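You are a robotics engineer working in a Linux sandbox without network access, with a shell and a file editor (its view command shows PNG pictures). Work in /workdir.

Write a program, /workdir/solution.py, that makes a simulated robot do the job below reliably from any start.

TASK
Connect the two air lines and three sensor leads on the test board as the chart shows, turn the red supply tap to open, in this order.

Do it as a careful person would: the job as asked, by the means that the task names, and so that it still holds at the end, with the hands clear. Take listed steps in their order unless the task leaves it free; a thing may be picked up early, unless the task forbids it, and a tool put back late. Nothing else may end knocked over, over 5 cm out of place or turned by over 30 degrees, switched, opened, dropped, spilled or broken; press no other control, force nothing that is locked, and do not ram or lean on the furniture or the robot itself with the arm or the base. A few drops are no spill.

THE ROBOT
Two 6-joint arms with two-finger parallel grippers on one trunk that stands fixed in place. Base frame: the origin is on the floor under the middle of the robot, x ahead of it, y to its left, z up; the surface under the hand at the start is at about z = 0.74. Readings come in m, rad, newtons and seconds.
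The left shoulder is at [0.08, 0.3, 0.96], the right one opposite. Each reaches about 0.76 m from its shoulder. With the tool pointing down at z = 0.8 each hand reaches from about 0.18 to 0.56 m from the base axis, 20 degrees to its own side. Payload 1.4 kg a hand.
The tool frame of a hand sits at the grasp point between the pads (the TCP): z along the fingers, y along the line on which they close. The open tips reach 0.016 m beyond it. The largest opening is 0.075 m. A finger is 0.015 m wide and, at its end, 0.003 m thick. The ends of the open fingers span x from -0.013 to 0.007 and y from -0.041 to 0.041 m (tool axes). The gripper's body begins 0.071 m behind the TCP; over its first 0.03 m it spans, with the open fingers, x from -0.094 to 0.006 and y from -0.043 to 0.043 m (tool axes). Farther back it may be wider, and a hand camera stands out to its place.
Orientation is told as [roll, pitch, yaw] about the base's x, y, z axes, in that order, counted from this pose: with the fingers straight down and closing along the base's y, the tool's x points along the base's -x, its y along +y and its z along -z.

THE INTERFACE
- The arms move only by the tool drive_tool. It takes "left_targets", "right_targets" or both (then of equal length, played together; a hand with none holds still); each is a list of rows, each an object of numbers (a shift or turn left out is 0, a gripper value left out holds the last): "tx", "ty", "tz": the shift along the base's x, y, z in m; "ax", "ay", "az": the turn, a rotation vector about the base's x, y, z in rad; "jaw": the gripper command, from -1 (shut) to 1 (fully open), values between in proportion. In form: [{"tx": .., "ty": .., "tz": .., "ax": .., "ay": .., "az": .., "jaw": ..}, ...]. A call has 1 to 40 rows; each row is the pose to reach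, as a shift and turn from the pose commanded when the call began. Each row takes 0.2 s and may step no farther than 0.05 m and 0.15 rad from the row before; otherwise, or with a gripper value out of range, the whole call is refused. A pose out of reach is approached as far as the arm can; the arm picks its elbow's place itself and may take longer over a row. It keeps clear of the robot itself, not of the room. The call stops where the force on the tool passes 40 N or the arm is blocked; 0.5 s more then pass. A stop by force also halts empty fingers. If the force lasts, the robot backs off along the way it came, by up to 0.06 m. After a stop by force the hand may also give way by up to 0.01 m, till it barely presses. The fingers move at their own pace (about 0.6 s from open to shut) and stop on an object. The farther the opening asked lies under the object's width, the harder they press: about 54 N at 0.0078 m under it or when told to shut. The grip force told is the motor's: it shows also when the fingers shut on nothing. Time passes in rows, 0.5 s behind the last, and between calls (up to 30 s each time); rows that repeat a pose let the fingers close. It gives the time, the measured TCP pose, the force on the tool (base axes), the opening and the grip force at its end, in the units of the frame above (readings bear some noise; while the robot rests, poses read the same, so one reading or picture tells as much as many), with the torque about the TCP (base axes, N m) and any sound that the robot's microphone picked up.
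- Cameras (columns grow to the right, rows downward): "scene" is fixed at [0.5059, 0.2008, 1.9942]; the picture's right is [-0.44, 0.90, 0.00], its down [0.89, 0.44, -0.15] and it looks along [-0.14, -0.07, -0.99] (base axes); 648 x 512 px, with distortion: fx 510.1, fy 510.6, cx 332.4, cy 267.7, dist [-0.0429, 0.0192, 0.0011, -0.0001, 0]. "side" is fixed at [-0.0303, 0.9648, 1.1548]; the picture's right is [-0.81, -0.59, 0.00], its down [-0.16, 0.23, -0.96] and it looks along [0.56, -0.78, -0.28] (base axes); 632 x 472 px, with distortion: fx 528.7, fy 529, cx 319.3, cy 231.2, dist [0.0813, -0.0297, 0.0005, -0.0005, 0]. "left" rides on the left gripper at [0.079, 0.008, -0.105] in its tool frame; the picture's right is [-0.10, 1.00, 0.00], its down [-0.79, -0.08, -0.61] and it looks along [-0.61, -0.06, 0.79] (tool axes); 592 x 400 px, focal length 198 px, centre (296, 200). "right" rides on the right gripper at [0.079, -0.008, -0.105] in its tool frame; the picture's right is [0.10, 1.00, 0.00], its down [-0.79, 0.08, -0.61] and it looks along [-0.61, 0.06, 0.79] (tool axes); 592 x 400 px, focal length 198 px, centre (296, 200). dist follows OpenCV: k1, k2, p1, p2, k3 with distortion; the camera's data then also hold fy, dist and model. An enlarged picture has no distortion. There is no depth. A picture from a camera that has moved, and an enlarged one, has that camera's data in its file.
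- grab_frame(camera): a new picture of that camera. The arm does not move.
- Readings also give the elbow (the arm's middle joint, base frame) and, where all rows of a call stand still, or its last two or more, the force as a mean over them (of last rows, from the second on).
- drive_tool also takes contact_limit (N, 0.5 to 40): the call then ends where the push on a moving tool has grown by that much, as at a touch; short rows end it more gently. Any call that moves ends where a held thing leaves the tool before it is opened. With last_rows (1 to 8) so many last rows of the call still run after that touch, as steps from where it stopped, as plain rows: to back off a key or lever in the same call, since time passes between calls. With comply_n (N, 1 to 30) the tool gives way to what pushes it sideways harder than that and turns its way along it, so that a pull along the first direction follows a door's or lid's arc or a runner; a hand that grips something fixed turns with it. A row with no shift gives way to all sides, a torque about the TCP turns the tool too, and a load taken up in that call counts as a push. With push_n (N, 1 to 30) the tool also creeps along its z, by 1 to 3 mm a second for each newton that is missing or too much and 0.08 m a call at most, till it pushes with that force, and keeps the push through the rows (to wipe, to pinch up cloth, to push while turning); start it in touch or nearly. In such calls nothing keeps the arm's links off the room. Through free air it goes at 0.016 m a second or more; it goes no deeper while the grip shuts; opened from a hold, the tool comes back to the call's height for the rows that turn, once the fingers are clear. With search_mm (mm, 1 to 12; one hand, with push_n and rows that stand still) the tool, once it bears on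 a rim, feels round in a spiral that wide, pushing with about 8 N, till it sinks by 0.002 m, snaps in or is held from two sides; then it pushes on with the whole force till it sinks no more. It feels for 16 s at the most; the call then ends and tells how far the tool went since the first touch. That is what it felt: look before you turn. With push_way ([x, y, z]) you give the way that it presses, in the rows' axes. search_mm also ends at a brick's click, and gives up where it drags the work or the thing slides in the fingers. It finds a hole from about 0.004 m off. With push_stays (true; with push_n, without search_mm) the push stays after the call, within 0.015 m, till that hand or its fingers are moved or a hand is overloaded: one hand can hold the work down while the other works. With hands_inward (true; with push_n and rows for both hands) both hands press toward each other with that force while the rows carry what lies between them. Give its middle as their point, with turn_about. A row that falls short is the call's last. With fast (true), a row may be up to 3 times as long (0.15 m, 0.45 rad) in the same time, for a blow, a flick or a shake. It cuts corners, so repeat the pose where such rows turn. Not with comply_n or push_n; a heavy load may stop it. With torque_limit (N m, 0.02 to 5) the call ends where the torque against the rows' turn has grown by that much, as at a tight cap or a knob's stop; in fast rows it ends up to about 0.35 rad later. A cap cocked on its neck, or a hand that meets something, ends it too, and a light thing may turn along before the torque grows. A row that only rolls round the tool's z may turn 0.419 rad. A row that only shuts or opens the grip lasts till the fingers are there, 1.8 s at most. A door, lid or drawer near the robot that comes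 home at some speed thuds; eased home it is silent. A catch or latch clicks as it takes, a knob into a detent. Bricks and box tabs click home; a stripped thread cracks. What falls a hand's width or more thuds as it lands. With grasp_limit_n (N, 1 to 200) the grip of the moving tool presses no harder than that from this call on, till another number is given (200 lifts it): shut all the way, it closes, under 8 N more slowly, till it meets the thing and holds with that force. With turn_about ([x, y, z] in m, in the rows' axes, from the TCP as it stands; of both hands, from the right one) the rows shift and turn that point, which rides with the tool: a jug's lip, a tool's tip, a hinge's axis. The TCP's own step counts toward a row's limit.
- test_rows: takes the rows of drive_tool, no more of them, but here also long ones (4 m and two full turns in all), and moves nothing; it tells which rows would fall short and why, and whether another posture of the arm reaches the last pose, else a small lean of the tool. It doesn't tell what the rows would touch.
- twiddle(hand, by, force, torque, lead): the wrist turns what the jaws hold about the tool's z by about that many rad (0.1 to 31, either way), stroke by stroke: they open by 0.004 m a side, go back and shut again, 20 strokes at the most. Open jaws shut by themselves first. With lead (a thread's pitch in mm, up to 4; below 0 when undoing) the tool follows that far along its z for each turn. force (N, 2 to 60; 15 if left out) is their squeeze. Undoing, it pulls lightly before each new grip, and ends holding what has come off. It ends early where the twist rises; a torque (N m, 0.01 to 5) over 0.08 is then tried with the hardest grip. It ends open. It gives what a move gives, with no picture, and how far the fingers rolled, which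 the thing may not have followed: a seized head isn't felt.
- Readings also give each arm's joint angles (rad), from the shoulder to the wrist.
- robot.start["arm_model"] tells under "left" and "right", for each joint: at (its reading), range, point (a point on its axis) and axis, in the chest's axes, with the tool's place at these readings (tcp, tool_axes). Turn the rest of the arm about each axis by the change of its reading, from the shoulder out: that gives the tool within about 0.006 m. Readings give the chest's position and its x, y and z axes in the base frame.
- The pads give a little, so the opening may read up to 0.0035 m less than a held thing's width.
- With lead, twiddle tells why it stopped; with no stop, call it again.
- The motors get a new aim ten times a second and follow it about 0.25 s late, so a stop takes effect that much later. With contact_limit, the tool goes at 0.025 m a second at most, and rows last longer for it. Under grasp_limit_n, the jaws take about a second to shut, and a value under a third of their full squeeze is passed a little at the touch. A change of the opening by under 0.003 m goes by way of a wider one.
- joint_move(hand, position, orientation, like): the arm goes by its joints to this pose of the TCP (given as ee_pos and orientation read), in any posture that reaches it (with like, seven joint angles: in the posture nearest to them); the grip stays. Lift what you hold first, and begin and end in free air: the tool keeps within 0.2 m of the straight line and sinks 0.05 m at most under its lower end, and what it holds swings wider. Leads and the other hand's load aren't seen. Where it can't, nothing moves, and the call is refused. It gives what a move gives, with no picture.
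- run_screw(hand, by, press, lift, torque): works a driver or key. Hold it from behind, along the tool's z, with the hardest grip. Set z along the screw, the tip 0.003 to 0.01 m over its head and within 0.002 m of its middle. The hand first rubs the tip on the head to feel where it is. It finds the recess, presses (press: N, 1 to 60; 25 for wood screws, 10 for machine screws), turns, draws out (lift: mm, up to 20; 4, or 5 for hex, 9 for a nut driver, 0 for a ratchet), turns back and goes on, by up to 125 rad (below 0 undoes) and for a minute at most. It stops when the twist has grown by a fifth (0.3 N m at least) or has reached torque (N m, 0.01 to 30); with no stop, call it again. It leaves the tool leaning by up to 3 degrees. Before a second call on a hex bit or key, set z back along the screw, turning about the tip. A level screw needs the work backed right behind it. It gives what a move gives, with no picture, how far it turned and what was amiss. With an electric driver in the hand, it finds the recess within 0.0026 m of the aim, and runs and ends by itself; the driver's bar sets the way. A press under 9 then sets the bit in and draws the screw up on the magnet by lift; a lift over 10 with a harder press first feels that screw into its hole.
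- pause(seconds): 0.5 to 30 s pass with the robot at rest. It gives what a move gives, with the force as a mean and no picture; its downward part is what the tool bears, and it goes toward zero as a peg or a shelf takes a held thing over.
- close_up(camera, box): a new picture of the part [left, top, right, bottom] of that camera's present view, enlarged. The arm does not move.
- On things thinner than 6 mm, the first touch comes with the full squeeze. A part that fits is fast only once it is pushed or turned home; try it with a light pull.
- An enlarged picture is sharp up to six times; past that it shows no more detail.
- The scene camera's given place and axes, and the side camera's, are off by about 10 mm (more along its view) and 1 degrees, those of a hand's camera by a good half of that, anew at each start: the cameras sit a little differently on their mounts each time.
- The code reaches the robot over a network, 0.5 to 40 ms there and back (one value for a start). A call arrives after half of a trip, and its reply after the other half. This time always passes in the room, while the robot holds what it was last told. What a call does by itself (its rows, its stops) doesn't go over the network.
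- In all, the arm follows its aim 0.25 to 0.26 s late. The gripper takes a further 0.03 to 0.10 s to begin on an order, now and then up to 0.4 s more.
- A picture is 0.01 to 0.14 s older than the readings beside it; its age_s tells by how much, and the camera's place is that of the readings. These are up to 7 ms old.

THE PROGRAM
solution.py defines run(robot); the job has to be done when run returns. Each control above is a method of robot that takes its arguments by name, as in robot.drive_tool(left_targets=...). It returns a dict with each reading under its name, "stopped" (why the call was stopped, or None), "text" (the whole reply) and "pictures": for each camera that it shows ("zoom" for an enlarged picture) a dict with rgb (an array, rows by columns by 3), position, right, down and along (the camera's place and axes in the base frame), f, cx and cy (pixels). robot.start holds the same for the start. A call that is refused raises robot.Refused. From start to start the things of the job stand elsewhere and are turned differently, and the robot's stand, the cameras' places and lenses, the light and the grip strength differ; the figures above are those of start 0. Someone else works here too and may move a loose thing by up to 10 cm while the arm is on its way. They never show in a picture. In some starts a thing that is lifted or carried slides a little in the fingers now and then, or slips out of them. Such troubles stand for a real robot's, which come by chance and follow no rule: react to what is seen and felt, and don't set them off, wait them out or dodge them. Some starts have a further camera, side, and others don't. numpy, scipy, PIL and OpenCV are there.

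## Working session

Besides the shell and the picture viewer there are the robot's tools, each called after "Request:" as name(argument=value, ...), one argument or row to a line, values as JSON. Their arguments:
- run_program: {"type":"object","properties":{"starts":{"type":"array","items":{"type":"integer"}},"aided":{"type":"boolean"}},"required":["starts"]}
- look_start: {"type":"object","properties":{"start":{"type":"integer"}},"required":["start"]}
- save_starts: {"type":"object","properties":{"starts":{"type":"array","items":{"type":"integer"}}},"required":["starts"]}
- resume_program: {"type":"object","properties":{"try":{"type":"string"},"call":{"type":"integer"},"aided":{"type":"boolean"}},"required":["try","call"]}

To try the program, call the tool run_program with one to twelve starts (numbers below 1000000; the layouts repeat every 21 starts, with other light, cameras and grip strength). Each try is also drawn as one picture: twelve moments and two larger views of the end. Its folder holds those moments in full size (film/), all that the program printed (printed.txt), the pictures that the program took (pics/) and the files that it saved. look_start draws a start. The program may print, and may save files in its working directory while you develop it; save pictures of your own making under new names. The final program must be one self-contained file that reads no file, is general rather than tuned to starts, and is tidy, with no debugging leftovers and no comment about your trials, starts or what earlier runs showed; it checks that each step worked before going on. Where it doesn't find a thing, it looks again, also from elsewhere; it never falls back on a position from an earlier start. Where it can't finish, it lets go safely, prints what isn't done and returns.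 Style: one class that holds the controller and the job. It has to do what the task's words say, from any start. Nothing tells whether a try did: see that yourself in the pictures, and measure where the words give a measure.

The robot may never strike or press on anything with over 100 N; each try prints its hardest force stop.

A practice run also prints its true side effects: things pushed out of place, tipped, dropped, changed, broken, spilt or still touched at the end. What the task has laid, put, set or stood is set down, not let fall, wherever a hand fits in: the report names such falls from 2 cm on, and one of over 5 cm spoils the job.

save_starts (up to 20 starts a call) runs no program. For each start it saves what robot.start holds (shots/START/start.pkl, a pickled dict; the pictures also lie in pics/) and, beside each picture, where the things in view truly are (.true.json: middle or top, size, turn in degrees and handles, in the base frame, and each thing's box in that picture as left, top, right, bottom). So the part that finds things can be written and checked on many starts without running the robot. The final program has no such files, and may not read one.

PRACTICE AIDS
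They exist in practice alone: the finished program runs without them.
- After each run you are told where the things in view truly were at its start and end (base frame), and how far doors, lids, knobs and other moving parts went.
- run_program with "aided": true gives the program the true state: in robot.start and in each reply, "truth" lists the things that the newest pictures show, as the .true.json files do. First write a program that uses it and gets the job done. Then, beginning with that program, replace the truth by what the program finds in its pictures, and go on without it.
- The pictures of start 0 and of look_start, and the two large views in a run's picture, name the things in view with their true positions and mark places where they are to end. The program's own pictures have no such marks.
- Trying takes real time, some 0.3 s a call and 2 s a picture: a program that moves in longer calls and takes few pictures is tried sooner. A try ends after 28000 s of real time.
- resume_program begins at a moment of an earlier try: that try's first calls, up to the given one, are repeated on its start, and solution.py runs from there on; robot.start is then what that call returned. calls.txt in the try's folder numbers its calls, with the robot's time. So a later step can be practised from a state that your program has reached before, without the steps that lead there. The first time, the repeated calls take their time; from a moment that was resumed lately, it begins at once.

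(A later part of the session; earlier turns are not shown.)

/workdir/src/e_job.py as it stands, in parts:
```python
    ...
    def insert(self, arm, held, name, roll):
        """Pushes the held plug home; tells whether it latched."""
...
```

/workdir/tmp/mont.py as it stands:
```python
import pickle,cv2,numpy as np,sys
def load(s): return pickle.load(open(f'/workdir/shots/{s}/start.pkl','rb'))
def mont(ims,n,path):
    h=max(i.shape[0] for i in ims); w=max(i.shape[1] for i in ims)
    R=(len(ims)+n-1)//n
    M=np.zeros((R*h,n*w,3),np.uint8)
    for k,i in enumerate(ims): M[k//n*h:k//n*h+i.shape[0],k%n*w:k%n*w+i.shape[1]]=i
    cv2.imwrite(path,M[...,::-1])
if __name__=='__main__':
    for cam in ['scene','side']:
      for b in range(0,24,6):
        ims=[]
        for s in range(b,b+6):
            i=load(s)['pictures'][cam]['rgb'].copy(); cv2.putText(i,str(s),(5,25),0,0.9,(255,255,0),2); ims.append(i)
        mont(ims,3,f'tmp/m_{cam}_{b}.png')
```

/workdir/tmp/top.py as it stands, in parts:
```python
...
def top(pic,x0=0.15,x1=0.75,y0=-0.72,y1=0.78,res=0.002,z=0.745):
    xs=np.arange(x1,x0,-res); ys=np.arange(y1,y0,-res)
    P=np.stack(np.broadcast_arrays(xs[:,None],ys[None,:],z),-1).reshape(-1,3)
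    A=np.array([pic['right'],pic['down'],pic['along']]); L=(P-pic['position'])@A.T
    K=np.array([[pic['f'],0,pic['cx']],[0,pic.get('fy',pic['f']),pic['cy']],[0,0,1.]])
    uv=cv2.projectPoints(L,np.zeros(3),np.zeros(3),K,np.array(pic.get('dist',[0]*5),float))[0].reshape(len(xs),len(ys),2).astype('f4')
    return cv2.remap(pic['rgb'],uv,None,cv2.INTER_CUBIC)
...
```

```bash
cd /workdir && cat src/e_job.py; cat tmp/dbg.py; cat tmp/run_dev.py
```

```text
    # -------------------------------------------------------------------------------- plugs

    def is_seated(self, arm, plug):
        """Whether a plug lies where it would if it were in one of its sockets."""
        return any(length(np.cross(plug.rear - self.socket(arm, name), X)) < 18 * MM
                   and abs(self.socket(arm, name)[0] - plug.rear[0] - 35 * MM) < 25 * MM for name in CHART[plug.colour][1:])

    def search(self, arm, colour, wanted):
        """Looks over the table from several places for the loose plugs of a lead."""
        plugs = []
        middle = self.socket(arm, CHART[colour][1])[1]
        beside = arm.side * 0.42
        spots = [(0.38, beside, -6), (0.52, beside, 12), (0.38, middle, -6), (0.52, beside - arm.side * 0.14, 14),
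                 (0.34, beside + arm.side * 0.1, -4), (0.47, beside + arm.side * 0.1, 15)]
        for x, y, pitch in spots:
            self.travel(arm, np.array([x, y, 0.93]), attitude(pitch * DEG), 0.0)
            for rear, axis in plug_spots(self.look(arm), colour)[:4]:
                spot = rear + 11 * MM * axis
                if any(length(spot - p.rear - 11 * MM * p.axis) < 25 * MM for p in plugs):
                    continue
                view = self.look(arm, spot, 4.0)
                for plug in find_plugs(view, colour):
                    dbg('found', colour, plug.rear / MM, bearing(plug.axis) / DEG, plug.score, view=view, plug=plug)  #dbg
                    if plug.score > 0.6 and not self.is_seated(arm, plug) and all(length(plug.rear - p.rear) > 22 * MM for p in plugs):
                        plugs.append(plug)
            if len(plugs) >= wanted:
                break
        return plugs

    def sight_plug(self, arm, plug, zoom, within):
        """Sees a lying plug afresh from where the hand is now."""
        view = self.look(arm, plug.rear + 11 * MM * plug.axis, zoom)
        near = [p for p in find_plugs(view, plug.colour, plug.rear[2]) if length(p.rear - plug.rear) < within]
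        if not near:
            dbg('lost', view=view)  #dbg
            raise Setback(f"the {plug.colour} plug is not where it was")
        plug = min(near, key=lambda p: length(p.rear - plug.rear))
        dbg('sight', plug.rear / MM, bearing(plug.axis) / DEG, plug.axis[2] / DEG, plug.score, view=view, plug=plug)  #dbg
        return plug

    def pick(self, arm, plug, pitch, roll):
        """Closes in on a plug by sight and grips its barrel."""
        position, axes = grip_pose(plug, pitch, roll)
        self.travel(arm, position + 45 * MM * Z, axes, PICK_OPENING)
        plug = self.sight_plug(arm, plug, 2.5, 40 * MM)
        position, axes = grip_pose(plug, pitch, roll)
        self.settle(arm, position + 20 * MM * Z, axes, 3 * MM)
        plug = self.sight_plug(arm, plug, 4.0, 15 * MM)
        for _ in range(3):
            position, axes = grip_pose(plug, pitch, roll)
            self.move(arm, (position, axes), pace=10 * MM, free=False)
            plug = self.sight_plug(arm, plug, 4.0, 15 * MM)
            miss = self.pose(arm)[0] - grip_pose(plug, pitch, roll)[0]
            dbg('grip miss', miss / MM, self.force(arm))  #dbg
            if length(miss) < 2.5 * MM:
                break
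        self.set_fingers(arm, 0.0)
        dbg('width', self.width(arm))  #dbg
        if not self.holds(arm):
            raise Setback(f"the fingers missed the {plug.colour} plug")
        position, axes = self.pose(arm)
        rear, axis = axes.T @ (plug.rear - position), axes.T @ plug.axis
        return SimpleNamespace(colour=plug.colour, rear=rear * [1, 0, 1], axis=unit(axis * [1, 0, 1]))

    def holds(self, arm):
        return 10.5 * MM < self.width(arm) < 17 * MM

    def measure_held(self, arm, held):
        """Measures how the plug lies in the fingers."""
        position, axes = self.pose(arm)
        rear, axis = position + axes @ held.rear, axes @ held.axis
        view = self.look(arm, rear + 15 * MM * axis, 6.0)
        fit = fit_held(view, held.colour, rear, axis)
        dbg('held', axes.T @ (fit.rear - position) / MM, axes.T @ fit.axis, 'was', held.rear / MM, held.axis, fit.score, fit.share, view=view, plug=fit)  #dbg
        held.rear, held.axis = axes.T @ (fit.rear - position), axes.T @ fit.axis

    def socket_pose(self, arm, held, name, gap, roll):
        """The tool's pose at which the held plug points into a socket, its tip this far from the face."""
        board_axes = arm.board[1] @ turn(roll * X)
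        side = unit(Y - held.axis * held.axis[1])
        axes = board_axes @ np.array([held.axis, side, np.cross(held.axis, side)])
        rear = self.socket(arm, name) - board_axes[:, 0] * (gap + plug_shape(held.colour).tip)
        return rear - axes @ held.rear, axes

    def tip_offset(self, arm, held, name):
        """Where the held plug's tip is from a socket, and how it points, in the board's axes."""
        position, axes = self.pose(arm)
        tip = position + axes @ (held.rear + plug_shape(held.colour).tip * held.axis)
        return (tip - self.socket(arm, name)) @ arm.board[1], axes @ held.axis @ arm.board[1]

    def see_socket(self, arm, held, name, doubt):
        position, axes = self.pose(arm)
        view = self.look(arm, self.socket(arm, name), 2.2)
        hide_plug(view, held.colour, position + axes @ held.rear, axes @ held.axis)
        return self.see_board(arm, view, SOCKETS[name] * Y, doubt)

    def carry(self, arm, held, name, roll):
        """Draws the plug back clear of the board and takes it to the front of its socket."""
        position, axes = self.pose(arm)
        goal, goal_axes = self.socket_pose(arm, held, name, 30 * MM, roll)
        lane = goal[2] + 30 * MM
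        poses = [(np.r_[position[:2], lane], axes)]
        if position[0] > goal[0] + 20 * MM:
            poses.append((np.r_[goal[0] + 20 * MM, position[1], lane], axes))
        self.move(arm, *poses, (np.r_[goal[:2], lane], goal_axes), (goal + 10 * MM * Z, goal_axes), pace=15 * MM)

    def enter(self, arm, held, name, roll):
        """Brings the plug's tip into the mouth of its socket along the camera's line of sight.

        On that line an error in the plug's distance from the camera does not make it miss.
        """
        for tries in range(7):
            position, axes = self.socket_pose(arm, held, name, 0.0, roll)
            sight = unit(self.socket(arm, name) - position - axes @ (arm.camera.eye + arm.camera_shift))
            self.move(arm, (position - (14 if tries == 0 else 6) * MM * sight, axes), pace=8 * MM)
            if tries == 0:
                self.measure_held(arm, held)
            self.see_socket(arm, held, name, 5 * MM if tries < 2 else 2 * MM)
            tip, axis = self.tip_offset(arm, held, name)
            aside = np.cross(tip, sight @ arm.board[1])
            dbg('tip', tip / MM, 'aside', length(aside) / MM, axis[1:] / DEG)  #dbg
            if tries and length(aside) < (0.6 + 0.15 * tries) * MM and length(axis[1:]) < 2 * DEG:
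                break
        position, axes = self.socket_pose(arm, held, name, 0.0, roll)
        self.move(arm, (position + 4 * MM * sight, axes), pace=4 * MM, free=False)

    def press(self, arm, held, newtons, rows):
        """Pushes the held plug along the sockets' axis, or pulls it, with a force that has no sideways part."""
        joints = self.joints(arm)
        _, axes, jacobian = forward(arm, joints)
        way = arm.board[1][:, 0] * np.sign(newtons)
        torques = jacobian.T @ np.r_[way, np.cross(axes @ (held.rear + 40 * MM * held.axis), way)] * abs(newtons)
        offset, slack = arm.friction.T
        lead = np.clip(np.linalg.solve(jacobian, np.r_[way, 0, 0, 0]), -1, 1) * slack
        aim = joints + offset + lead + torques / STIFFNESS
        return self.drive(arm, list(np.linspace(arm.aim, aim, rows + 1)[1:]) + [aim])

    def report(self, arm, held, name, tag):  #dbg
        self.see_socket(arm, held, name, 2 * MM); tip, axis = self.tip_offset(arm, held, name)  #dbg
        dbg(tag, tip / MM, axis[1:] / DEG, self.force(arm), tr(held.colour))  #dbg

    def insert(self, arm, held, name, roll):
        """Pushes the held plug home; tells whether it latched."""
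        self.enter(arm, held, name, roll)
        self.report(arm, held, name, 'entered')  #dbg
        self.sounds = ""
        self.press(arm, held, 4, 2)
        self.report(arm, held, name, 'press4')  #dbg
        for newtons in (12, 20, 28):
            self.press(arm, held, newtons, 2)
            self.report(arm, held, name, f'press{newtons}')  #dbg
            if self.sounds:
                break
        self.press(arm, held, 0, 4)
        before = self.pose(arm)[0]
        self.press(arm, held, -3, 2)
        self.report(arm, held, name, 'pulled')  #dbg
        gave = (before - self.pose(arm)[0]) @ arm.board[1][:, 0]
        self.press(arm, held, 0, 1)
        dbg('gave', gave / MM, self.sounds)  #dbg
        return bool(self.sounds)

    def release(self, arm):
        self.set_fingers(arm, 28 * MM)
        position, axes = self.pose(arm)
        self.move(arm, (position + np.array([-10, 0, 25]) * MM, axes), pace=12 * MM)

    def socket_roll(self, arm, held, name):
        """The least roll about the plug at which the arm can work at this socket."""
        rolls = np.array([0, 8, -8, 16, -16, 24, -24, 32, -32, 40, -40]) * DEG
        spares = [min(spare_reach(arm, *self.socket_pose(arm, held, name, gap, roll)) for gap in (35 * MM, -16 * MM)) for roll in rolls]
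        dbg('spares', np.array(spares))  #dbg
        return rolls[np.argmax(np.minimum(spares, 0.35) - 0.2 * np.abs(rolls))]

    def plug_in(self, arm, colour, name, loose):
        """Takes one of the lead's loose plugs to a socket."""
        plugs = self.search(arm, colour, loose)
        dbg('truth', tr(colour))  #dbg
        plans = [(plan_grip(arm, plug), plug) for plug in plugs]
        dbg('plans', [p and (p[0], p[1] / DEG, p[2] / DEG) for p, _ in plans])  #dbg
        plans = [(plan[0] + 100 * arm.side * plug.rear[1], plan, plug) for plan, plug in plans if plan]
        if not plans:
            raise Setback(f"no {colour} plug is within reach")
        _, (_, pitch, roll), plug = min(plans, key=lambda plan: plan[0])
        held = self.pick(arm, plug, pitch, roll)
        if not fit_to_insert(pitch):
            raise Setback("needs a new grip")
        roll = self.socket_roll(arm, held, name)
        self.carry(arm, held, name, roll)
        self.see_socket(arm, held, name, 20 * MM)
        for _ in range(2):
            if self.insert(arm, held, name, roll):
                self.release(arm)
                self.look_seated(arm, colour, name)
                return
        raise Setback(f"the {colour} plug did not latch in {name}")

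    def look_seated(self, arm, colour, name):
        view = self.look(arm, self.socket(arm, name) - 20 * MM * X, 2.5)
        self.see_board(arm, view, SOCKETS[name] * Y, 5 * MM)
        origin, axes = self.socket(arm, name), arm.board[1]
        fit = fit_plug(view, colour, origin - axes[:, 0] * plug_shape(colour).collar, axes[:, 0], (15 * MM, 15 * MM, 15 * MM, 15 * DEG, 15 * DEG))
        dbg('seated', colour, name, (fit.rear - origin) @ axes / MM, (fit.axis @ axes)[1:] / DEG, fit.score, tr(colour), view=view, plug=fit)  #dbg

    def work(self):
        for arm in self.arms.values():
            self.calibrate(arm)
            self.find_board(arm)
            for colour, (hand, *names) in CHART.items():
                if hand == arm.name:
                    try:
                        for k, name in enumerate(names):
                            dbg('=====', colour, name)  #dbg
                            self.plug_in(arm, colour, name, 2 - k)
                    except Setback as setback:
                        dbg('SETBACK', setback)  #dbg
                        self.release(arm)
            self.travel(arm, np.array([0.33, arm.side * 0.45, 0.92]), attitude(0))


import pickle, os, time
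np.set_printoptions(precision=2, suppress=True, linewidth=220)
DBG = SimpleNamespace(n=0, calls=0, clock=0, log=[])
def dbg(*a, view=None, edges=None, good=None, plug=None, marks=None):
    def f(x):
        if isinstance(x, (float, np.floating)): return f'{x:.3g}' if abs(x) < 100 else f'{x:.0f}'
        if isinstance(x, np.ndarray): return '[' + ' '.join(f'{v:.0f}' if np.abs(x).max() > 99 else f'{v:.1f}' if np.abs(x).max() > 1.5 else f'{v:.2f}' for v in x.ravel()) + ']'
        if isinstance(x, (list, tuple)): return '(' + ' '.join(f(v) for v in x) + ')'
        return str(x)
    tag = ''
    if view is not None:
        DBG.n += 1; tag = f'<{DBG.n}>'
        im = np.clip(view.rgb, 0, 255).astype('u1'); im[(view.hidden > 0) & (cv2.erode(view.hidden, np.ones((3, 3), 'u1')) == 0)] = (255, 0, 255)
        if plug is not None:
            edges = plug_edges(view, plug.colour, plug.rear, plug.axis, seen_from_behind(view, plug.rear, plug.axis)); good = getattr(plug, 'good', None)
            if good is not None and len(good) != len(edges[0]): good = None
            marks = [plug.rear + plug_shape(plug.colour).tip * plug.axis]
        if edges is not None:
            for k, p in enumerate(project(view, edges[0])):
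                if np.abs(p).max() < 3000: cv2.circle(im, tuple(np.round(p * 8).astype(int)), 7, (0, 255, 0) if good is None or good[k] else (255, 0, 0), -1, cv2.LINE_AA, 3)
        for m in (marks if marks is not None else []):
            cv2.drawMarker(im, tuple(np.clip(np.round(project(view, m)), -999, 999).astype(int)), (0, 255, 255), cv2.MARKER_CROSS, 9)
        cv2.imwrite(f'd{DBG.n:03d}_{a[0].split()[0]}.jpg', im[..., ::-1], [cv2.IMWRITE_JPEG_QUALITY, 90])
        pickle.dump(dict(tag=a, view={k: (v.astype(np.float16) if k == 'rgb' else v) for k, v in vars(view).items() if k != 'masks'}, plug=plug, now={k: v for k, v in DBG.now.items() if k != 'pictures'}), open(f'd{DBG.n:03d}.pkl', 'wb')) if DBG.keep else None
    print(f'c{DBG.calls} t{DBG.clock:.0f}{tag}', *[f(x) for x in a], flush=True, file=DBG.file)
DBG.keep = True; DBG.file = open('log.txt', 'w'); DBG.raw = open('raw.pkl', 'wb')
class Proxy:
    def __init__(s, r): s.r = r; s.start = r.start; s.Refused = r.Refused; DBG.now = r.start
    def __getattr__(s, n):
        def call(**k):
            r = getattr(s.r, n)(**k); DBG.calls += 1
            if 'left_ee_pos' in r: DBG.now = r; DBG.clock = r['clock']
            DBG.truth = r.get('truth')
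            pickle.dump((DBG.calls, n, k, {a: b for a, b in r.items() if a != 'pictures'}), DBG.raw); DBG.raw.flush()
            if n == 'drive_tool':
                odd = [l for l in r['text'].split('\n') if l.strip() and not l.startswith(('left', 'right', 'clock', 'chest', 'truth', 'stops so far', 'heard'))]
                if odd: dbg('TEXT', odd)
            if r.get('stopped'): dbg('STOPPED', r['stopped'])
            for key in r:
                if 'sound' in key or 'hear' in key: dbg('SOUND', key, r[key])
            return r
        return call
def tr(word):
    return [(*[round(c * 1000) for c in t['centre']], round(t.get('yaw', 0) + 90)) for t in (DBG.truth or []) if word in t['name'] and 'plug' in t['name']]
DBG.verbose = False
def run(robot):
    BoardJob(Proxy(robot)).work()
```

View /workdir/start0/pics/000_scene.png

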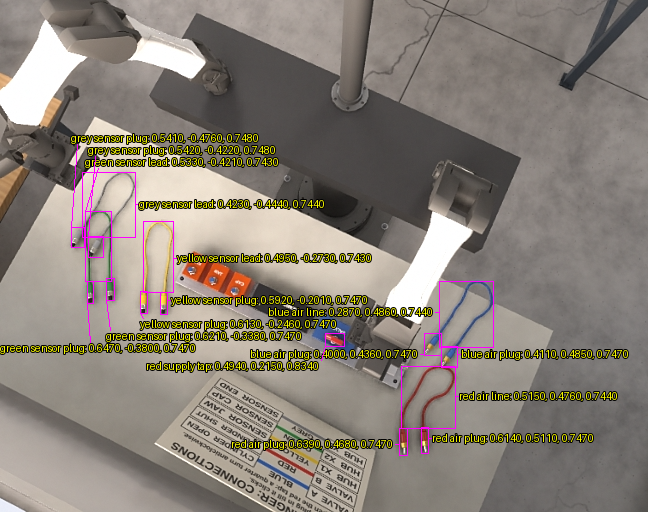

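```bash
cd /workdir && cat tmp/v.py tmp/mp.py tmp/raw.py tmp/top.py tmp/truth.py; ls shots/0 shots/0/pics; python3 -c "
import json,glob
d=json.load(open(glob.glob('shots/0/**/*scene*.true.json',recursive=True)[0]))
for t in (d if isinstance(d,list) else d['things']): print(t)
"
```

```text
import pickle,sys,glob
for f in ['a_head','b_vis']: exec(compile(open(f'/workdir/src/{f}.py').read(),f,'exec'))
sys.path.insert(0,'/workdir/tmp')
from mont import mont
np.set_printoptions(precision=2,suppress=True,linewidth=200)
def rpose(r,h): return np.array(r[h+'_ee_pos']), Rotation.from_euler('xyz',r[h+'_orientation']).as_matrix()@TOOL_DOWN
def eview(e):
    h=e['k']['camera']; v=make_view(list(e['r']['pictures'].values())[0]); hide_hand(v,*rpose(e['last'],h),e['last'][h+'_width']); return v
def draw(v,edges,good=None,im=None,sc=1):
    if im is None:
        im=np.clip(v.rgb,0,255).astype('u1'); im[(v.hidden>0)&(cv2.erode(v.hidden,np.ones((3,3),'u1'))==0)]=(255,0,255); im=cv2.resize(im,None,fx=sc,fy=sc,interpolation=cv2.INTER_CUBIC)
    if edges is not None:
      for k,p in enumerate(project(v,edges[0])):
        if np.abs(p).max()<3000: cv2.circle(im,tuple(np.round(((p+.5)*sc-.5)*8).astype(int)),7,(0,255,0) if good is None or good[k] else (255,0,0),-1,cv2.LINE_AA,3)
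    return im
def dload(path):
    d=pickle.load(open(path,'rb')); v=SimpleNamespace(**d['view']); v.rgb=v.rgb.astype(np.float32); v.masks={}; d['v']=v; return d
import sys,cv2,numpy as np,os
# usage: mp.py out ncols scale files...
out,n,sc=sys.argv[1],int(sys.argv[2]),float(sys.argv[3]); ims=[]
for f in sys.argv[4:]:
    i=cv2.imread(f); i=cv2.resize(i,None,fx=sc,fy=sc,interpolation=cv2.INTER_AREA if sc<1 else cv2.INTER_CUBIC); cv2.putText(i,os.path.basename(f)[:-4],(3,14),0,0.5,(0,255,255),1); ims.append(i)
h=max(i.shape[0] for i in ims); w=max(i.shape[1] for i in ims)
M=np.zeros(((len(ims)+n-1)//n*h,n*w,3),np.uint8)
for k,i in enumerate(ims): M[k//n*h:k//n*h+i.shape[0],k%n*w:k%n*w+i.shape[1]]=i
cv2.imwrite(out,M)
import pickle
def raw(d):
    f=open(d+'/raw.pkl','rb'); out={}
    while True:
        try: c,n,k,r=pickle.load(f); out[c]=(n,k,r)
        except EOFError: return out
import pickle,sys,numpy as np,cv2
def top(pic,x0=0.15,x1=0.75,y0=-0.72,y1=0.78,res=0.002,z=0.745):
    xs=np.arange(x1,x0,-res); ys=np.arange(y1,y0,-res)
    P=np.stack(np.broadcast_arrays(xs[:,None],ys[None,:],z),-1).reshape(-1,3)
    A=np.array([pic['right'],pic['down'],pic['along']]); L=(P-pic['position'])@A.T
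    K=np.array([[pic['f'],0,pic['cx']],[0,pic.get('fy',pic['f']),pic['cy']],[0,0,1.]])
    uv=cv2.projectPoints(L,np.zeros(3),np.zeros(3),K,np.array(pic.get('dist',[0]*5),float))[0].reshape(len(xs),len(ys),2).astype('f4')
    return cv2.remap(pic['rgb'],uv,None,cv2.INTER_CUBIC)
if __name__=='__main__':
    ims=[]
    for s in map(int,sys.argv[1:]):
        st=pickle.load(open(f'/workdir/shots/{s}/start.pkl','rb'))
        im=top(st['pictures']['scene'],res=0.0024)[...,::-1].copy(); cv2.putText(im,str(s),(5,20),0,0.7,(0,255,255),2); ims.append(im)
    while len(ims)%3: ims.append(ims[0]*0)
    cv2.imwrite('/workdir/tmp/m.png',np.vstack([np.hstack(ims[i:i+3]) for i in range(0,len(ims),3)]))
import json,glob,pickle,numpy as np
def truth(s):
    T={}
    for f in glob.glob(f'/workdir/shots/{s}/pics/*.true.json'):
        for t in json.load(open(f))['things']:
            T[(t['name'],tuple(t['centre']))]=t
    return list(T.values())
if __name__=='__main__':
  for s in range(24):
    d=pickle.load(open(f'shots/{s}/start.pkl','rb'))
    T=truth(s)
    o=f'{s} L{np.round(d["left_ee_pos"],2)} R{np.round(d["right_ee_pos"],2)} chest {d["chest position"][2]} '
    for t in T:
        if 'tap' in t['name']: o+=f'tap {t["pivot"]}'
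    o+='\n   '
    for c in ['blue','red','yellow','green','grey']:
        o+=' | '+c[:3]+' '+' '.join(f'({t["centre"][0]:.2f},{t["centre"][1]:.2f},{t["centre"][2]:.3f},{t["yaw"]+90:.0f})' for t in T if t['name'].startswith(c) and 'plug' in t['name'])
    print(o)
shots/0:
pics
start.pkl

shots/0/pics:
000_left.json
000_left.png
000_left.true.json
000_right.json
000_right.png
000_right.true.json
000_scene.json
000_scene.png
000_scene.true.json
000_side.json
000_side.png
000_side.true.json
{'name': 'blue air line', 'centre': [0.287, 0.486, 0.744], 'corners': [[0.228, 0.524, 0.743], [0.214, 0.474, 0.742], [0.373, 0.442, 0.747], [0.384, 0.491, 0.747]], 'top_z': 0.747, 'box': [439, 281, 493, 347]}
{'name': 'blue air plug', 'centre': [0.411, 0.485, 0.747], 'size': [0.015, 0.015, 0.06], 'yaw': -102.0, 'tilt': 90, 'foot_top_z': [0.74, 0.755], 'box': [441, 346, 457, 367]}
{'name': 'blue air plug', 'centre': [0.4, 0.436, 0.747], 'size': [0.015, 0.015, 0.06], 'yaw': -102.0, 'tilt': 90, 'foot_top_z': [0.74, 0.755], 'box': [424, 333, 441, 355]}
{'name': 'red air line', 'centre': [0.515, 0.476, 0.744], 'corners': [[0.448, 0.516, 0.743], [0.446, 0.469, 0.743], [0.615, 0.454, 0.747], [0.59, 0.498, 0.747]], 'top_z': 0.747, 'box': [401, 366, 455, 428]}
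{'name': 'red air plug', 'centre': [0.614, 0.511, 0.747], 'size': [0.015, 0.015, 0.06], 'yaw': -60.0, 'tilt': 90, 'foot_top_z': [0.74, 0.755], 'box': [421, 427, 428, 453]}
{'name': 'red air plug', 'centre': [0.639, 0.468, 0.747], 'size': [0.015, 0.015, 0.06], 'yaw': -60.0, 'tilt': 90, 'foot_top_z': [0.74, 0.755], 'box': [399, 428, 407, 455]}
{'name': 'yellow sensor lead', 'centre': [0.495, -0.273, 0.743], 'corners': [[0.569, -0.211, 0.747], [0.422, -0.279, 0.742], [0.431, -0.32, 0.742], [0.59, -0.257, 0.747]], 'top_z': 0.747, 'box': [143, 221, 173, 292]}
{'name': 'yellow sensor plug', 'centre': [0.592, -0.201, 0.747], 'size': [0.015, 0.015, 0.055], 'yaw': -66.0, 'tilt': 90, 'foot_top_z': [0.74, 0.755], 'box': [160, 292, 167, 314]}
{'name': 'yellow sensor plug', 'centre': [0.613, -0.246, 0.747], 'size': [0.015, 0.015, 0.055], 'yaw': -66.0, 'tilt': 90, 'foot_top_z': [0.74, 0.755], 'box': [140, 291, 147, 313]}
{'name': 'green sensor lead', 'centre': [0.533, -0.421, 0.743], 'corners': [[0.599, -0.351, 0.747], [0.457, -0.443, 0.742], [0.483, -0.476, 0.742], [0.626, -0.393, 0.747]], 'top_z': 0.747, 'box': [85, 211, 111, 281]}
{'name': 'green sensor plug', 'centre': [0.621, -0.338, 0.747], 'size': [0.015, 0.015, 0.055], 'yaw': -58.0, 'tilt': 90, 'foot_top_z': [0.74, 0.755], 'box': [106, 278, 114, 300]}
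{'name': 'green sensor plug', 'centre': [0.647, -0.38, 0.747], 'size': [0.015, 0.015, 0.055], 'yaw': -58.0, 'tilt': 90, 'foot_top_z': [0.74, 0.755], 'box': [87, 281, 93, 303]}
{'name': 'grey sensor lead', 'centre': [0.423, -0.444, 0.744], 'corners': [[0.516, -0.42, 0.748], [0.36, -0.415, 0.742], [0.348, -0.462, 0.742], [0.516, -0.475, 0.748]], 'top_z': 0.748, 'box': [82, 172, 135, 237]}
{'name': 'grey sensor plug', 'centre': [0.542, -0.422, 0.748], 'size': [0.015, 0.015, 0.055], 'yaw': -93.0, 'tilt': 89, 'foot_top_z': [0.739, 0.756], 'box': [88, 236, 103, 257]}
{'name': 'grey sensor plug', 'centre': [0.541, -0.476, 0.748], 'size': [0.015, 0.015, 0.055], 'yaw': -91.0, 'tilt': 89, 'foot_top_z': [0.739, 0.756], 'box': [71, 227, 84, 247]}
{'name': 'red supply tap', 'centre': [0.494, 0.215, 0.834], 'handles': [[0.494, 0.215, 0.836]], 'moves': 'turns', 'axis': [0.0, 0.0, 1.0], 'pivot': [0.494, 0.215, 0.818], 'now': 0.0, 'shut_open': [0.0, 90.0], 'box': [325, 333, 344, 346]}
```

```bash
cd /workdir && ls runs/009_start4 | head -60; sed -n 1,120p runs/009_start4/log.txt | cut -c1-200
```

```text
calls.txt
d001.pkl
d001_board.jpg
d002.pkl
d002_found.jpg
d003.pkl
d003_found.jpg
d004.pkl
d004_found.jpg
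d005.pkl
d005_sight.jpg
d006.pkl
d006_sight.jpg
d007.pkl
d007_sight.jpg
d008.pkl
d008_sight.jpg
d009.pkl
d009_sight.jpg
d010.pkl
d010_board.jpg
d011.pkl
d011_held.jpg
d012.pkl
d012_board.jpg
d013.pkl
d013_board.jpg
d014.pkl
d014_board.jpg
d015.pkl
d015_board.jpg
d016.pkl
d016_board.jpg
d017.pkl
d017_board.jpg
d018.pkl
d018_board.jpg
d019.pkl
d019_board.jpg
d020.pkl
d020_board.jpg
d021.pkl
d021_board.jpg
d022.pkl
d022_board.jpg
d023.pkl
d023_board.jpg
d024.pkl
d024_board.jpg
d025.pkl
d025_seated.jpg
d026.pkl
d026_found.jpg
d027.pkl
d027_found.jpg
d028.pkl
d028_found.jpg
d029.pkl
d029_found.jpg
d030.pkl
c4 t4 calibrate left ([-7.1 -0.5 -1.7] [-7.3 -1.0 -1.9])
c7 t7<1> board 273 0.808 [-4.4 0.7 -1.6] [-0.5 0.9 -1.9]
c7 t7 ===== blue OPEN
c8 t10   lag [-2.0 17.0 5.0 -4.0 12.0 -19.0] exp [-8.0 19.0 -11.0 19.0 14.0 -15.0] miss [-2.1 1.6 4.0]
c10 t10<2> found blue [377 406 742] -4.86 1
c10 t10<3> found blue [372 356 742] -5.03 1
c11 t10<4> found blue [373 356 742] -4.86 0.871
c12 t10 truth ((399 404 747 -3) (396 355 747 -3))
c12 t10 plans ((0 28 0) (0 28 0))
c14 t14<5> sight [379 356 746] -5.1 0.554 1
c16 t16<6> sight [377 359 747] -4.88 0.723 1
c18 t18<7> sight [377 358 747] -4.7 1.08 0.978
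c18 t18 grip miss [-3.2 -0.7 0.7] [-0.6 -1.5 7.1]
c20 t19<8> sight [377 358 747] -4.63 0.876 0.971
c20 t19 grip miss [-3.2 -0.7 0.4] [-1.6 -1.4 7.7]
c22 t20<9> sight [377 357 747] -4.69 1.15 0.972
c22 t20 grip miss [-3.0 -0.6 0.7] [-1.3 0.0 9.7]
c23 t22 width 0.0135
c23 t22 spares [0.58 0.57 0.59 0.58 0.61 0.60 0.64 0.63 0.68 0.67 0.69]
c25 t25<10> board 124 0.861 [-7.3 -0.3 2.0] [0.5 0.4 -2.2]
c27 t27<11> held [6.6 -0.2 9.8] [-0.90 -0.00 0.43] was [7.1 -0.0 10.0] [-0.89 -0.00 0.45] 0.455 0.765
c28 t27<12> board 134 0.865 [0.45 0.45 0.12] [0.6 0.6 -2.3]
c28 t27 tip [-14.0 -0.2 5.5] aside 1.18 [0.03 0.99]
c30 t28<13> board 139 0.874 [-0.21 0.08 -0.08] [0.5 0.6 -2.3]
c30 t28 tip [-6.9 -1.6 2.8] aside 1.96 [-0.21 -0.23]
c32 t30<14> board 140 0.843 [0.2 1.6 0.0] [0.4 0.5 -2.1]
c32 t30 tip [-4.1 -1.6 2.7] aside 1.95 [-0.25 -0.11]
c34 t30<15> board 153 0.905 [-0.13 0.39 0.50] [0.4 0.4 -2.0]
c34 t30 tip [-3.9 -0.7 2.7] aside 1.1 [-0.17 0.07]
c36 t32<16> board 137 0.878 [0.40 0.77 0.13] [0.5 0.4 -1.9]
c36 t32 tip [-6.7 0.2 0.9] aside 2.04 [0.08 -0.10]
c38 t33<17> board 137 0.862 [0.33 -0.22 0.20] [0.5 0.4 -2.0]
c38 t33 tip [-7.6 0.8 1.5] aside 1.97 [0.08 -0.21]
c40 t34<18> board 149 0.871 [-0.6 -2.1 -1.0] [0.6 0.3 -2.2]
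c40 t34 tip [-4.5 1.0 4.3] aside 2.07 [0.14 -0.05]
c42 t36<19> board 148 0.855 [-0.02 0.06 -0.07] [0.5 0.4 -2.2]
c42 t36 entered [3.8 0.3 0.9] [-0.02 0.35] [-5.5 1.9 1.5] ((400 384 748 14) (422 299 783 0))
c44 t37<20> board 155 0.896 [0.88 0.10 1.03] [0.5 0.2 -2.2]
c44 t37 press4 [4.3 -0.2 0.6] [-0.10 0.22] [-6.0 0.1 -2.8] ((400 384 748 14) (423 299 783 0))
c46 t38<21> board 146 0.854 [2.5 -0.1 1.4] [0.5 -0.3 -2.3]
c46 t38 press12 [9.2 -0.0 0.8] [-0.08 0.95] [-9.9 0.2 -6.0] ((403 384 748 16) (428 299 783 0))
c47 t40 TEXT (stopped in row 3 (left hand): the arm was blocked; the commanded pose is now the measured one)
c47 t40 STOPPED stopped in row 3 (left hand): the arm was blocked; the commanded pose is now the measured one
c47 t40 SOUND heard snap
c48 t40<22> board 143 0.894 [-2.3 1.0 -1.4] [0.5 0.1 -2.2]
c48 t40 press20 [17.5 -0.1 1.3] [0.1 2.4] [-0.10 -0.50 0.00] ((408 386 748 19) (436 299 782 0))
c51 t43<23> board 149 0.931 [-1.6 0.9 -0.5] [0.6 0.4 -2.1]
c51 t43 pulled [17.3 0.1 0.9] [0.0 2.4] [6.4 0.1 0.2] ((408 386 748 19) (436 299 782 0))
c52 t44 gave 0.834 snap
c55 t47<24> board 147 0.724 [0.92 -0.42 0.56] [0.5 0.2 -2.1]
c55 t47<25> seated blue OPEN [-32.4 -0.0 -1.4] [-0.2 1.8] 1 ((408 386 748 19) (436 299 782 0))
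c55 t47 ===== blue A
c56 t50   lag [-6.0 9.0 16.0 5.0 23.0 -16.0] exp [-7.0 17.0 -16.0 23.0 12.0 -15.0] miss [3.8 -0.3 4.4]
c58 t50<26> found blue [386 381 743] 16.5 1
c58 t50<27> found blue [422 285 751] -2.13 0.6
c59 t50<28> found blue [386 381 743] 16.3 1
c59 t50<29> found blue [423 284 750] -2.05 0.582
c60 t50<30> found blue [422 285 750] 2.11 0.654
c60 t50 truth ((408 386 748 19) (436 299 782 0))
c60 t50 plans ((0 28 0) (35.2 36 0))
c62 t54<31> sight [390 381 746] 16.2 0.389 1
c64 t56<32> sight [389 383 747] 16.3 0.599 1
c66 t58<33> sight [389 383 747] 16.3 0.724 0.968
c66 t58 grip miss [-2.9 -1.9 0.1] [0.0 -1.8 6.8]
c68 t59<34> sight [389 382 747] 16.5 1.04 0.957
c68 t59 grip miss [-3.2 -1.8 0.4] [-5.9 -2.4 7.1]
c70 t60<35> sight [389 382 747] 16.6 1.14 0.974
c70 t60 grip miss [-3.3 -1.9 0.5] [-7.3 -1.2 7.9]
c71 t62 width 0.0135
c71 t62 spares [0.55 0.59 0.53 0.63 0.52 0.67 0.52 0.73 0.53 0.66 0.55]
c73 t66<36> board 138 0.789 [1.1 -4.2 -0.7] [0.2 0.5 -2.1]
c75 t68<37> held [6.7 0.2 8.1] [-0.90 -0.01 0.43] was [8.5 -0.0 8.9] [-0.89 -0.00 0.45] 0.379 0.812
c76 t68<38> board 140 0.737 [0.4 1.6 0.1] [0.1 0.7 -1.9]
c76 t68 tip [-12.4 0.6 9.2] aside 3.12 [-0.4 1.9]
c78 t70<39> board 134 0.757 [0.31 1.08 -0.28] [-0.0 0.7 -1.8]
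c78 t70 tip [-6.0 -2.7 2.3] aside 2.95 [-0.48 -0.08]
c80 t71<40> board 132 0.737 [0.23 0.27 0.67] [-0.0 0.5 -1.8]
c80 t71 tip [-5.5 -1.0 2.4] aside 1.17 [-0.04 -0.17]
c82 t72<41> board 142 0.776 [0.02 0.58 0.22] [0.2 0.5 -1.8]
c82 t72 tip [-5.1 0.1 2.5] aside 0.0355 [0.12 -0.04]
c84 t74<42> board 129 0.737 [0.14 -0.39 -1.06] [0.1 0.7 -1.9]
c84 t74 entered [0.43 0.03 1.39] [-0.44 -0.32] [-8.9 0.5 6.3] ((422 241 783 0) (436 299 782 0))
c86 t75<43> board 124 0.725 [0.72 0.23 0.78] [0.2 0.5 -1.8]
c86 t75 press4 [3.2 -0.1 2.1] [-0.35 -0.32] [-6.2 0.3 1.1] ((425 241 783 0) (436 299 782 0))
c88 t76<44> board 103 0.66 [2.3 1.0 1.4] [0.4 0.0 -1.7]
c88 t76 press12 [9.3 -0.1 1.9] [-0.21 0.91] [-14.7 0.6 0.1] ((431 241 783 1) (436 299 782 0))
c89 t79 TEXT (stopped in row 5 (left hand): the arm was blocked; the commanded pose is now the measured one)
c89 t79 STOPPED stopped in row 5 (left hand): the arm was blocked; the commanded pose is now the measured one
c89 t79 SOUND heard snap
c90 t79<45> board 102 0.685 [-2.6 -0.1 -1.0] [0.3 0.5 -1.8]
c90 t79 press20 [14.8 0.1 2.3] [-0.2 1.8] [-0.80 -1.20 0.30] ((436 241 782 0) (436 299 782 0))
c93 t82<46> board 97 0.651 [-1.28 -1.06 -0.25] [0.4 0.8 -1.8]
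c93 t82 pulled [14.3 0.0 2.4] [-0.2 2.5] [6.3 -0.8 -1.8] ((436 241 782 0) (436 299 782 0))
c94 t82 gave 1.07 snap
c97 t86<47> board 116 0.595 [0.34 -1.26 0.54] [0.4 0.4 -1.9]
c97 t86<48> seated blue A [-32.9 -0.0 -1.3] [0.2 2.4] 0.591 ((436 241 782 0) (436 299 782 0))
c97 t86 ===== red SHUT
c100 t89<49> found red [516 523 740] 8.15 1
c100 t89<50> found red [508 573 741] 7.77 1
c101 t89 truth ((522 577 747 10) (531 527 747 10))
c101 t89 plans ((0 28 0) (0 28 0))
c103 t93<51> sight [512 531 747] 8.04 0.332 1
c105 t94<52> sight [510 531 749] 8.07 0.417 1
c107 t96<53> sight [510 530 748] 8.09 0.662 0.96
c107 t96 grip miss [-1.44 0.07 0.59] [-0.8 -1.5 3.5]
c108 t98 width 0.0132
c108 t98 spares [0.57 0.54 0.61 0.52 0.65 0.51 0.71 0.52 0.77 0.53 0.67]
c110 t105<54> board 50 0.49 [-1.4 0.2 -2.3] [0.3 0.0 -3.4]
c112 t107<55> held [7.4 -0.5 9.5] [-0.89 -0.00 0.45] was [7.4 -0.0 9.5] [-0.89 0.00 0.46] 0.522 0.8
c113 t107<56> board 53 0.457 [-0.3 -0.2 -2.7] [0.4 1.2 -3.2]
c113 t107 tip [-11.3 4.8 6.1] aside 4.43 [0.49 0.15]
c115 t108<57> board 49 0.441 [-0.5 -0.2 -2.8] [0.2 1.3 -3.1]
c115 t108 tip [-2.8 2.4 3.7] aside 3.13 [0.25 0.15]
c117 t109<58> board 19 0.178 [-1.34 1.27 0.59] [-0.2 0.1 -1.5]
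c117 t109 tip [-4.5 1.3 3.2] aside 1.45 [0.06 0.04]
c119 t110<59> board 41 0.369 [-3.3 0.5 1.8] [1.9 0.8 -2.2]
c119 t110 tip [-5.5 0.9 2.1] aside 0.823 [0.06 0.04]
c121 t112<60> board 18 0.176 [-0.66 0.42 -0.10] [-0.6 0.2 -1.8]
c121 t112 entered [1.1 0.4 -1.7] [0.06 -0.48] [-6.1 0.7 3.3] ((361 730 737 95) (424 351 783 0))
c123 t114<61> board 36 0.324 [-1.7 0.7 1.5] [1.8 0.8 -2.5]
```

```bash
cd /workdir && python3 tmp/truth.py | cut -c1-330 | head -44
```

```text
0 L[0.4  0.3  0.88] R[ 0.36 -0.5   0.89] chest 0.9598 tap [0.494, 0.215, 0.818]
    | blu (0.41,0.48,0.747,-12) (0.40,0.44,0.747,-12) | red (0.61,0.51,0.747,30) (0.64,0.47,0.747,30) | yel (0.59,-0.20,0.747,24) (0.61,-0.25,0.747,24) | gre (0.62,-0.34,0.747,32) (0.65,-0.38,0.747,32) | gre (0.54,-0.42,0.748,-3) (0.54,-0.48,0.748,-1)
1 L[0.32 0.54 0.89] R[ 0.4  -0.3   0.88] chest 0.9601 tap [0.494, 0.165, 0.818]
    | blu (0.55,0.45,0.747,-2) (0.56,0.40,0.747,-2) | red (0.49,0.54,0.747,21) (0.49,0.51,0.747,27) | yel (0.45,-0.30,0.747,19) (0.46,-0.35,0.747,19) | gre (0.59,-0.36,0.747,28) (0.62,-0.41,0.747,28) | gre (0.41,-0.49,0.747,-2) (0.41,-0.54,0.747,-2)
2 L[0.32 0.54 0.89] R[ 0.33 -0.53  0.89] chest 0.96 tap [0.494, 0.165, 0.818]
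    | blu (0.53,0.45,0.747,19) (0.54,0.40,0.747,19) | red (0.43,0.58,0.747,28) (0.45,0.54,0.747,28) | yel (0.50,-0.29,0.747,23) (0.52,-0.34,0.747,23) | gre (0.57,-0.40,0.747,34) (0.60,-0.45,0.747,34) | gre (0.43,-0.46,0.747,1) (0.43,-0.51,0.747,1)
3 L[0.4  0.3  0.88] R[ 0.36 -0.5   0.89] chest 0.96 tap [0.494, 0.215, 0.818]
    | blu (0.55,0.50,0.747,-1) (0.54,0.45,0.747,-1) | red (0.42,0.56,0.747,-2) (0.42,0.51,0.747,-2) | yel (0.38,-0.25,0.747,3) (0.38,-0.30,0.747,3) | gre (0.51,-0.31,0.747,17) (0.52,-0.36,0.747,17) | gre (0.54,-0.47,0.747,197) (0.53,-0.52,0.748,162)
4 L[0.4  0.3  0.88] R[ 0.4  -0.3   0.88] chest 0.9599 tap [0.494, 0.215, 0.818]
    | blu (0.40,0.40,0.747,-3) (0.40,0.35,0.747,-3) | red (0.52,0.58,0.747,10) (0.53,0.53,0.747,10) | yel (0.41,-0.22,0.747,20) (0.42,-0.27,0.747,20) | gre (0.53,-0.31,0.747,-9) (0.52,-0.36,0.747,-10) | gre (0.65,-0.34,0.747,-40) (0.62,-0.38,0.747,-40)
5 L[0.27 0.59 0.89] R[ 0.4  -0.3   0.88] chest 0.9597 tap [0.544, 0.265, 0.818]
    | blu (0.58,0.53,0.747,-18) (0.56,0.48,0.747,-18) | red (0.51,0.64,0.747,11) (0.51,0.58,0.748,5) | yel (0.57,-0.18,0.747,-7) (0.56,-0.23,0.747,-7) | gre (0.48,-0.29,0.747,-17) (0.46,-0.34,0.747,-17) | gre (0.65,-0.33,0.747,-8) (0.64,-0.38,0.747,-8)
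6 L[0.32 0.54 0.89] R[ 0.33 -0.53  0.88] chest 0.96 tap [0.494, 0.165, 0.818]
    | blu (0.60,0.38,0.748,18) (0.62,0.33,0.747,20) | red (0.54,0.50,0.747,5) (0.55,0.45,0.747,5) | yel (0.60,-0.32,0.747,-17) | gre (0.49,-0.36,0.747,5) (0.49,-0.41,0.747,5) | gre (0.38,-0.51,0.747,17) (0.39,-0.56,0.747,17)
7 L[0.32 0.54 0.88] R[ 0.33 -0.53  0.89] chest 0.9599 tap [0.494, 0.165, 0.818]
    | blu (0.63,0.40,0.747,-27) (0.61,0.36,0.747,-27) | red (0.54,0.51,0.747,-9) (0.54,0.46,0.747,-9) | yel (0.57,-0.28,0.747,12) (0.58,-0.33,0.747,12) | gre (0.53,-0.37,0.747,10) (0.53,-0.41,0.747,10) | gre (0.61,-0.42,0.747,29) (0.64,-0.46,0.747,29)
8 L[0.32 0.54 0.88] R[ 0.4  -0.3   0.88] chest 0.96 tap [0.544, 0.165, 0.818]
    | blu (0.65,0.38,0.747,2) (0.65,0.33,0.747,2) | red (0.66,0.52,0.747,14) (0.68,0.47,0.747,14) | yel (0.43,-0.24,0.747,17) (0.45,-0.29,0.747,17) | gre (0.47,-0.37,0.747,11) (0.48,-0.42,0.747,11) | gre (0.60,-0.51,0.747,38) (0.64,-0.55,0.747,38)
9 L[0.26 0.59 0.88] R[ 0.4  -0.3   0.88] chest 0.9601 tap [0.494, 0.265, 0.818]
    | blu (0.63,0.46,0.747,-15) (0.61,0.41,0.747,-15) | red (0.54,0.68,0.747,-3) (0.54,0.63,0.747,-3) | yel (0.38,-0.21,0.747,26) (0.40,-0.25,0.747,26) | gre (0.61,-0.26,0.747,-13) (0.60,-0.31,0.747,-13) | gre (0.42,-0.31,0.747,13) (0.43,-0.36,0.747,13)
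10 L[0.32 0.54 0.89] R[ 0.33 -0.53  0.89] chest 0.96 tap [0.494, 0.165, 0.818]
    | blu (0.60,0.41,0.748,-6) (0.59,0.35,0.747,-11) | red (0.62,0.52,0.747,30) (0.64,0.47,0.747,30) | yel (0.41,-0.26,0.747,-30) (0.38,-0.30,0.747,-30) | gre (0.53,-0.36,0.747,13) (0.54,-0.41,0.747,13) | gre (0.47,-0.41,0.747,7) (0.47,-0.46,0.747,6)
11 L[0.32 0.54 0.89] R[ 0.33 -0.53  0.89] chest 0.96 tap [0.494, 0.165, 0.818]
    | blu (0.56,0.41,0.747,27) (0.58,0.37,0.747,25) | red (0.54,0.58,0.747,-4) (0.54,0.54,0.747,-4) | yel (0.61,-0.30,0.747,-13) (0.60,-0.35,0.747,-13) | gre (0.53,-0.28,0.747,-6) (0.52,-0.33,0.747,-6) | gre (0.64,-0.47,0.747,-30) (0.61,-0.51,0.747,-30)
12 L[0.4  0.31 0.88] R[ 0.3  -0.55  0.88] chest 0.96 tap [0.494, 0.115, 0.818]
    | blu (0.61,0.29,0.747,-20) (0.59,0.24,0.747,-20) | red (0.63,0.42,0.747,13) (0.64,0.37,0.747,13) | yel (0.59,-0.37,0.747,5) (0.59,-0.42,0.747,5) | gre (0.50,-0.43,0.747,-9) (0.49,-0.48,0.747,-9) | gre (0.64,-0.56,0.747,-26) (0.62,-0.61,0.747,-26)
13 L[0.27 0.58 0.89] R[ 0.39 -0.31  0.88] chest 0.9599 tap [0.544, 0.265, 0.818]
    | blu (0.64,0.57,0.747,9) (0.65,0.52,0.747,9) | red (0.45,0.64,0.747,2) (0.45,0.59,0.747,2) | yel (0.45,-0.11,0.747,-28) (0.42,-0.15,0.747,-28) | gre (0.68,-0.31,0.747,-4) (0.67,-0.36,0.747,-4) | gre (0.48,-0.39,0.747,-15) (0.47,-0.44,0.747,-15)
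14 L[0.26 0.59 0.88] R[ 0.38 -0.46  0.89] chest 0.9602 tap [0.494, 0.265, 0.818]
    | blu (0.56,0.54,0.747,-14) (0.54,0.49,0.747,-14) | red (0.59,0.68,0.747,-37) (0.56,0.64,0.747,-37) | yel (0.58,-0.15,0.747,-34) (0.55,-0.20,0.747,-34) | gre (0.58,-0.30,0.747,0) (0.58,-0.35,0.747,0) | gre (0.59,-0.42,0.747,29) (0.62,-0.46,0.747,29)
15 L[0.39 0.3  0.89] R[ 0.4  -0.3   0.88] chest 0.9601 tap [0.494, 0.265, 0.818]
    | blu (0.56,0.54,0.747,32) (0.59,0.50,0.747,32) | red (0.45,0.68,0.747,-9) (0.44,0.63,0.747,-9) | yel (0.60,-0.12,0.747,-24) (0.58,-0.16,0.748,-25) | gre (0.57,-0.23,0.747,-25) (0.55,-0.27,0.747,-25) | gre (0.51,-0.32,0.747,-5) (0.51,-0.37,0.747,-5)
16 L[0.4  0.3  0.88] R[ 0.38 -0.46  0.88] chest 0.9602 tap [0.494, 0.265, 0.818]
    | blu (0.49,0.54,0.747,-35) (0.46,0.50,0.747,-35) | red (0.62,0.55,0.747,13) (0.63,0.50,0.747,13) | yel (0.58,-0.21,0.747,23) (0.60,-0.26,0.747,23) | gre (0.52,-0.29,0.747,-1) (0.52,-0.34,0.747,-1) | gre (0.55,-0.39,0.747,8) (0.56,-0.44,0.747,8)
17 L[0.4  0.3  0.88] R[ 0.4  -0.3   0.88] chest 0.9599 tap [0.494, 0.165, 0.818]
    | blu (0.37,0.32,0.747,-3) (0.37,0.27,0.747,-3) | red (0.38,0.55,0.747,-2) (0.38,0.50,0.747,-2) | yel (0.38,-0.24,0.747,28) (0.40,-0.28,0.747,25) | gre (0.42,-0.40,0.747,-26) (0.40,-0.45,0.747,-25) | gre (0.54,-0.51,0.747,-14) (0.53,-0.56,0.747,-14)
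18 L[0.3  0.56 0.89] R[ 0.4  -0.3   0.88] chest 0.96 tap [0.544, 0.215, 0.818]
    | blu (0.65,0.41,0.747,13) (0.66,0.37,0.747,12) | red (0.63,0.62,0.747,2) (0.64,0.57,0.747,2) | yel (0.55,-0.24,0.747,-6) (0.54,-0.29,0.747,-6) | gre (0.41,-0.35,0.747,37) (0.44,-0.39,0.747,37) | gre (0.63,-0.37,0.747,27) (0.65,-0.42,0.747,27)
19 L[0.32 0.54 0.88] R[ 0.4  -0.3   0.88] chest 0.9598 tap [0.494, 0.165, 0.818]
    | blu (0.61,0.45,0.750,159) (0.58,0.41,0.748,123) | red (0.60,0.58,0.748,42) (0.63,0.56,0.748,43) | yel (0.64,-0.20,0.747,-2) (0.64,-0.26,0.747,-3) | gre (0.40,-0.32,0.747,-3) (0.40,-0.37,0.747,-3) | gre (0.61,-0.51,0.747,16) (0.63,-0.56,0.747,16)
20 L[0.4  0.3  0.88] R[ 0.33 -0.53  0.89] chest 0.96 tap [0.494, 0.165, 0.818]
    | blu (0.41,0.36,0.748,-29) (0.39,0.33,0.747,-24) | red (0.52,0.47,0.747,12) (0.53,0.42,0.747,11) | yel (0.64,-0.19,0.747,-12) (0.63,-0.24,0.747,-12) | gre (0.60,-0.35,0.747,28) (0.62,-0.40,0.747,28) | gre (0.45,-0.50,0.747,-3) (0.45,-0.55,0.747,-3)
21 L[0.4  0.3  0.88] R[ 0.36 -0.5   0.89] chest 0.96 tap [0.494, 0.215, 0.818]
    | blu (0.41,0.48,0.747,-12) (0.40,0.44,0.747,-12) | red (0.61,0.51,0.747,30) (0.64,0.47,0.747,30) | yel (0.59,-0.20,0.747,24) (0.61,-0.25,0.747,24) | gre (0.62,-0.34,0.747,32) (0.65,-0.38,0.747,32) | gre (0.54,-0.42,0.748,-3) (0.54,-0.48,0.748,-1)
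```

```bash
cd /workdir && python3 - <<'E'
import pickle,sys,cv2,numpy as np
sys.path.insert(0,'tmp')
from top import top
ims=[]
for s,y0,y1 in ((3,-0.66,-0.16),(19,0.25,0.75),(6,-0.66,-0.16),(20,0.2,0.7)):
    st=pickle.load(open(f'shots/{s}/start.pkl','rb'))
    im=top(st['pictures']['scene'],x0=0.2,x1=0.72,y0=y0,y1=y1,res=0.0013)[...,::-1].copy(); cv2.putText(im,str(s),(5,20),0,0.7,(0,255,255),2); ims.append(im[:400,:384])
cv2.imwrite('tmp/m.png',np.hstack(ims))
E
python3 tmp/mp.py tmp/a.png 3 0.9 runs/009_start4/d001_board.jpg runs/009_start4/d038_board.jpg runs/009_start4/d047_board.jpg runs/009_start1/d001_board.jpg runs/009_start0/d001_board.jpg runs/009_start4/d011_held.jpg
```

```text
(no output)
```

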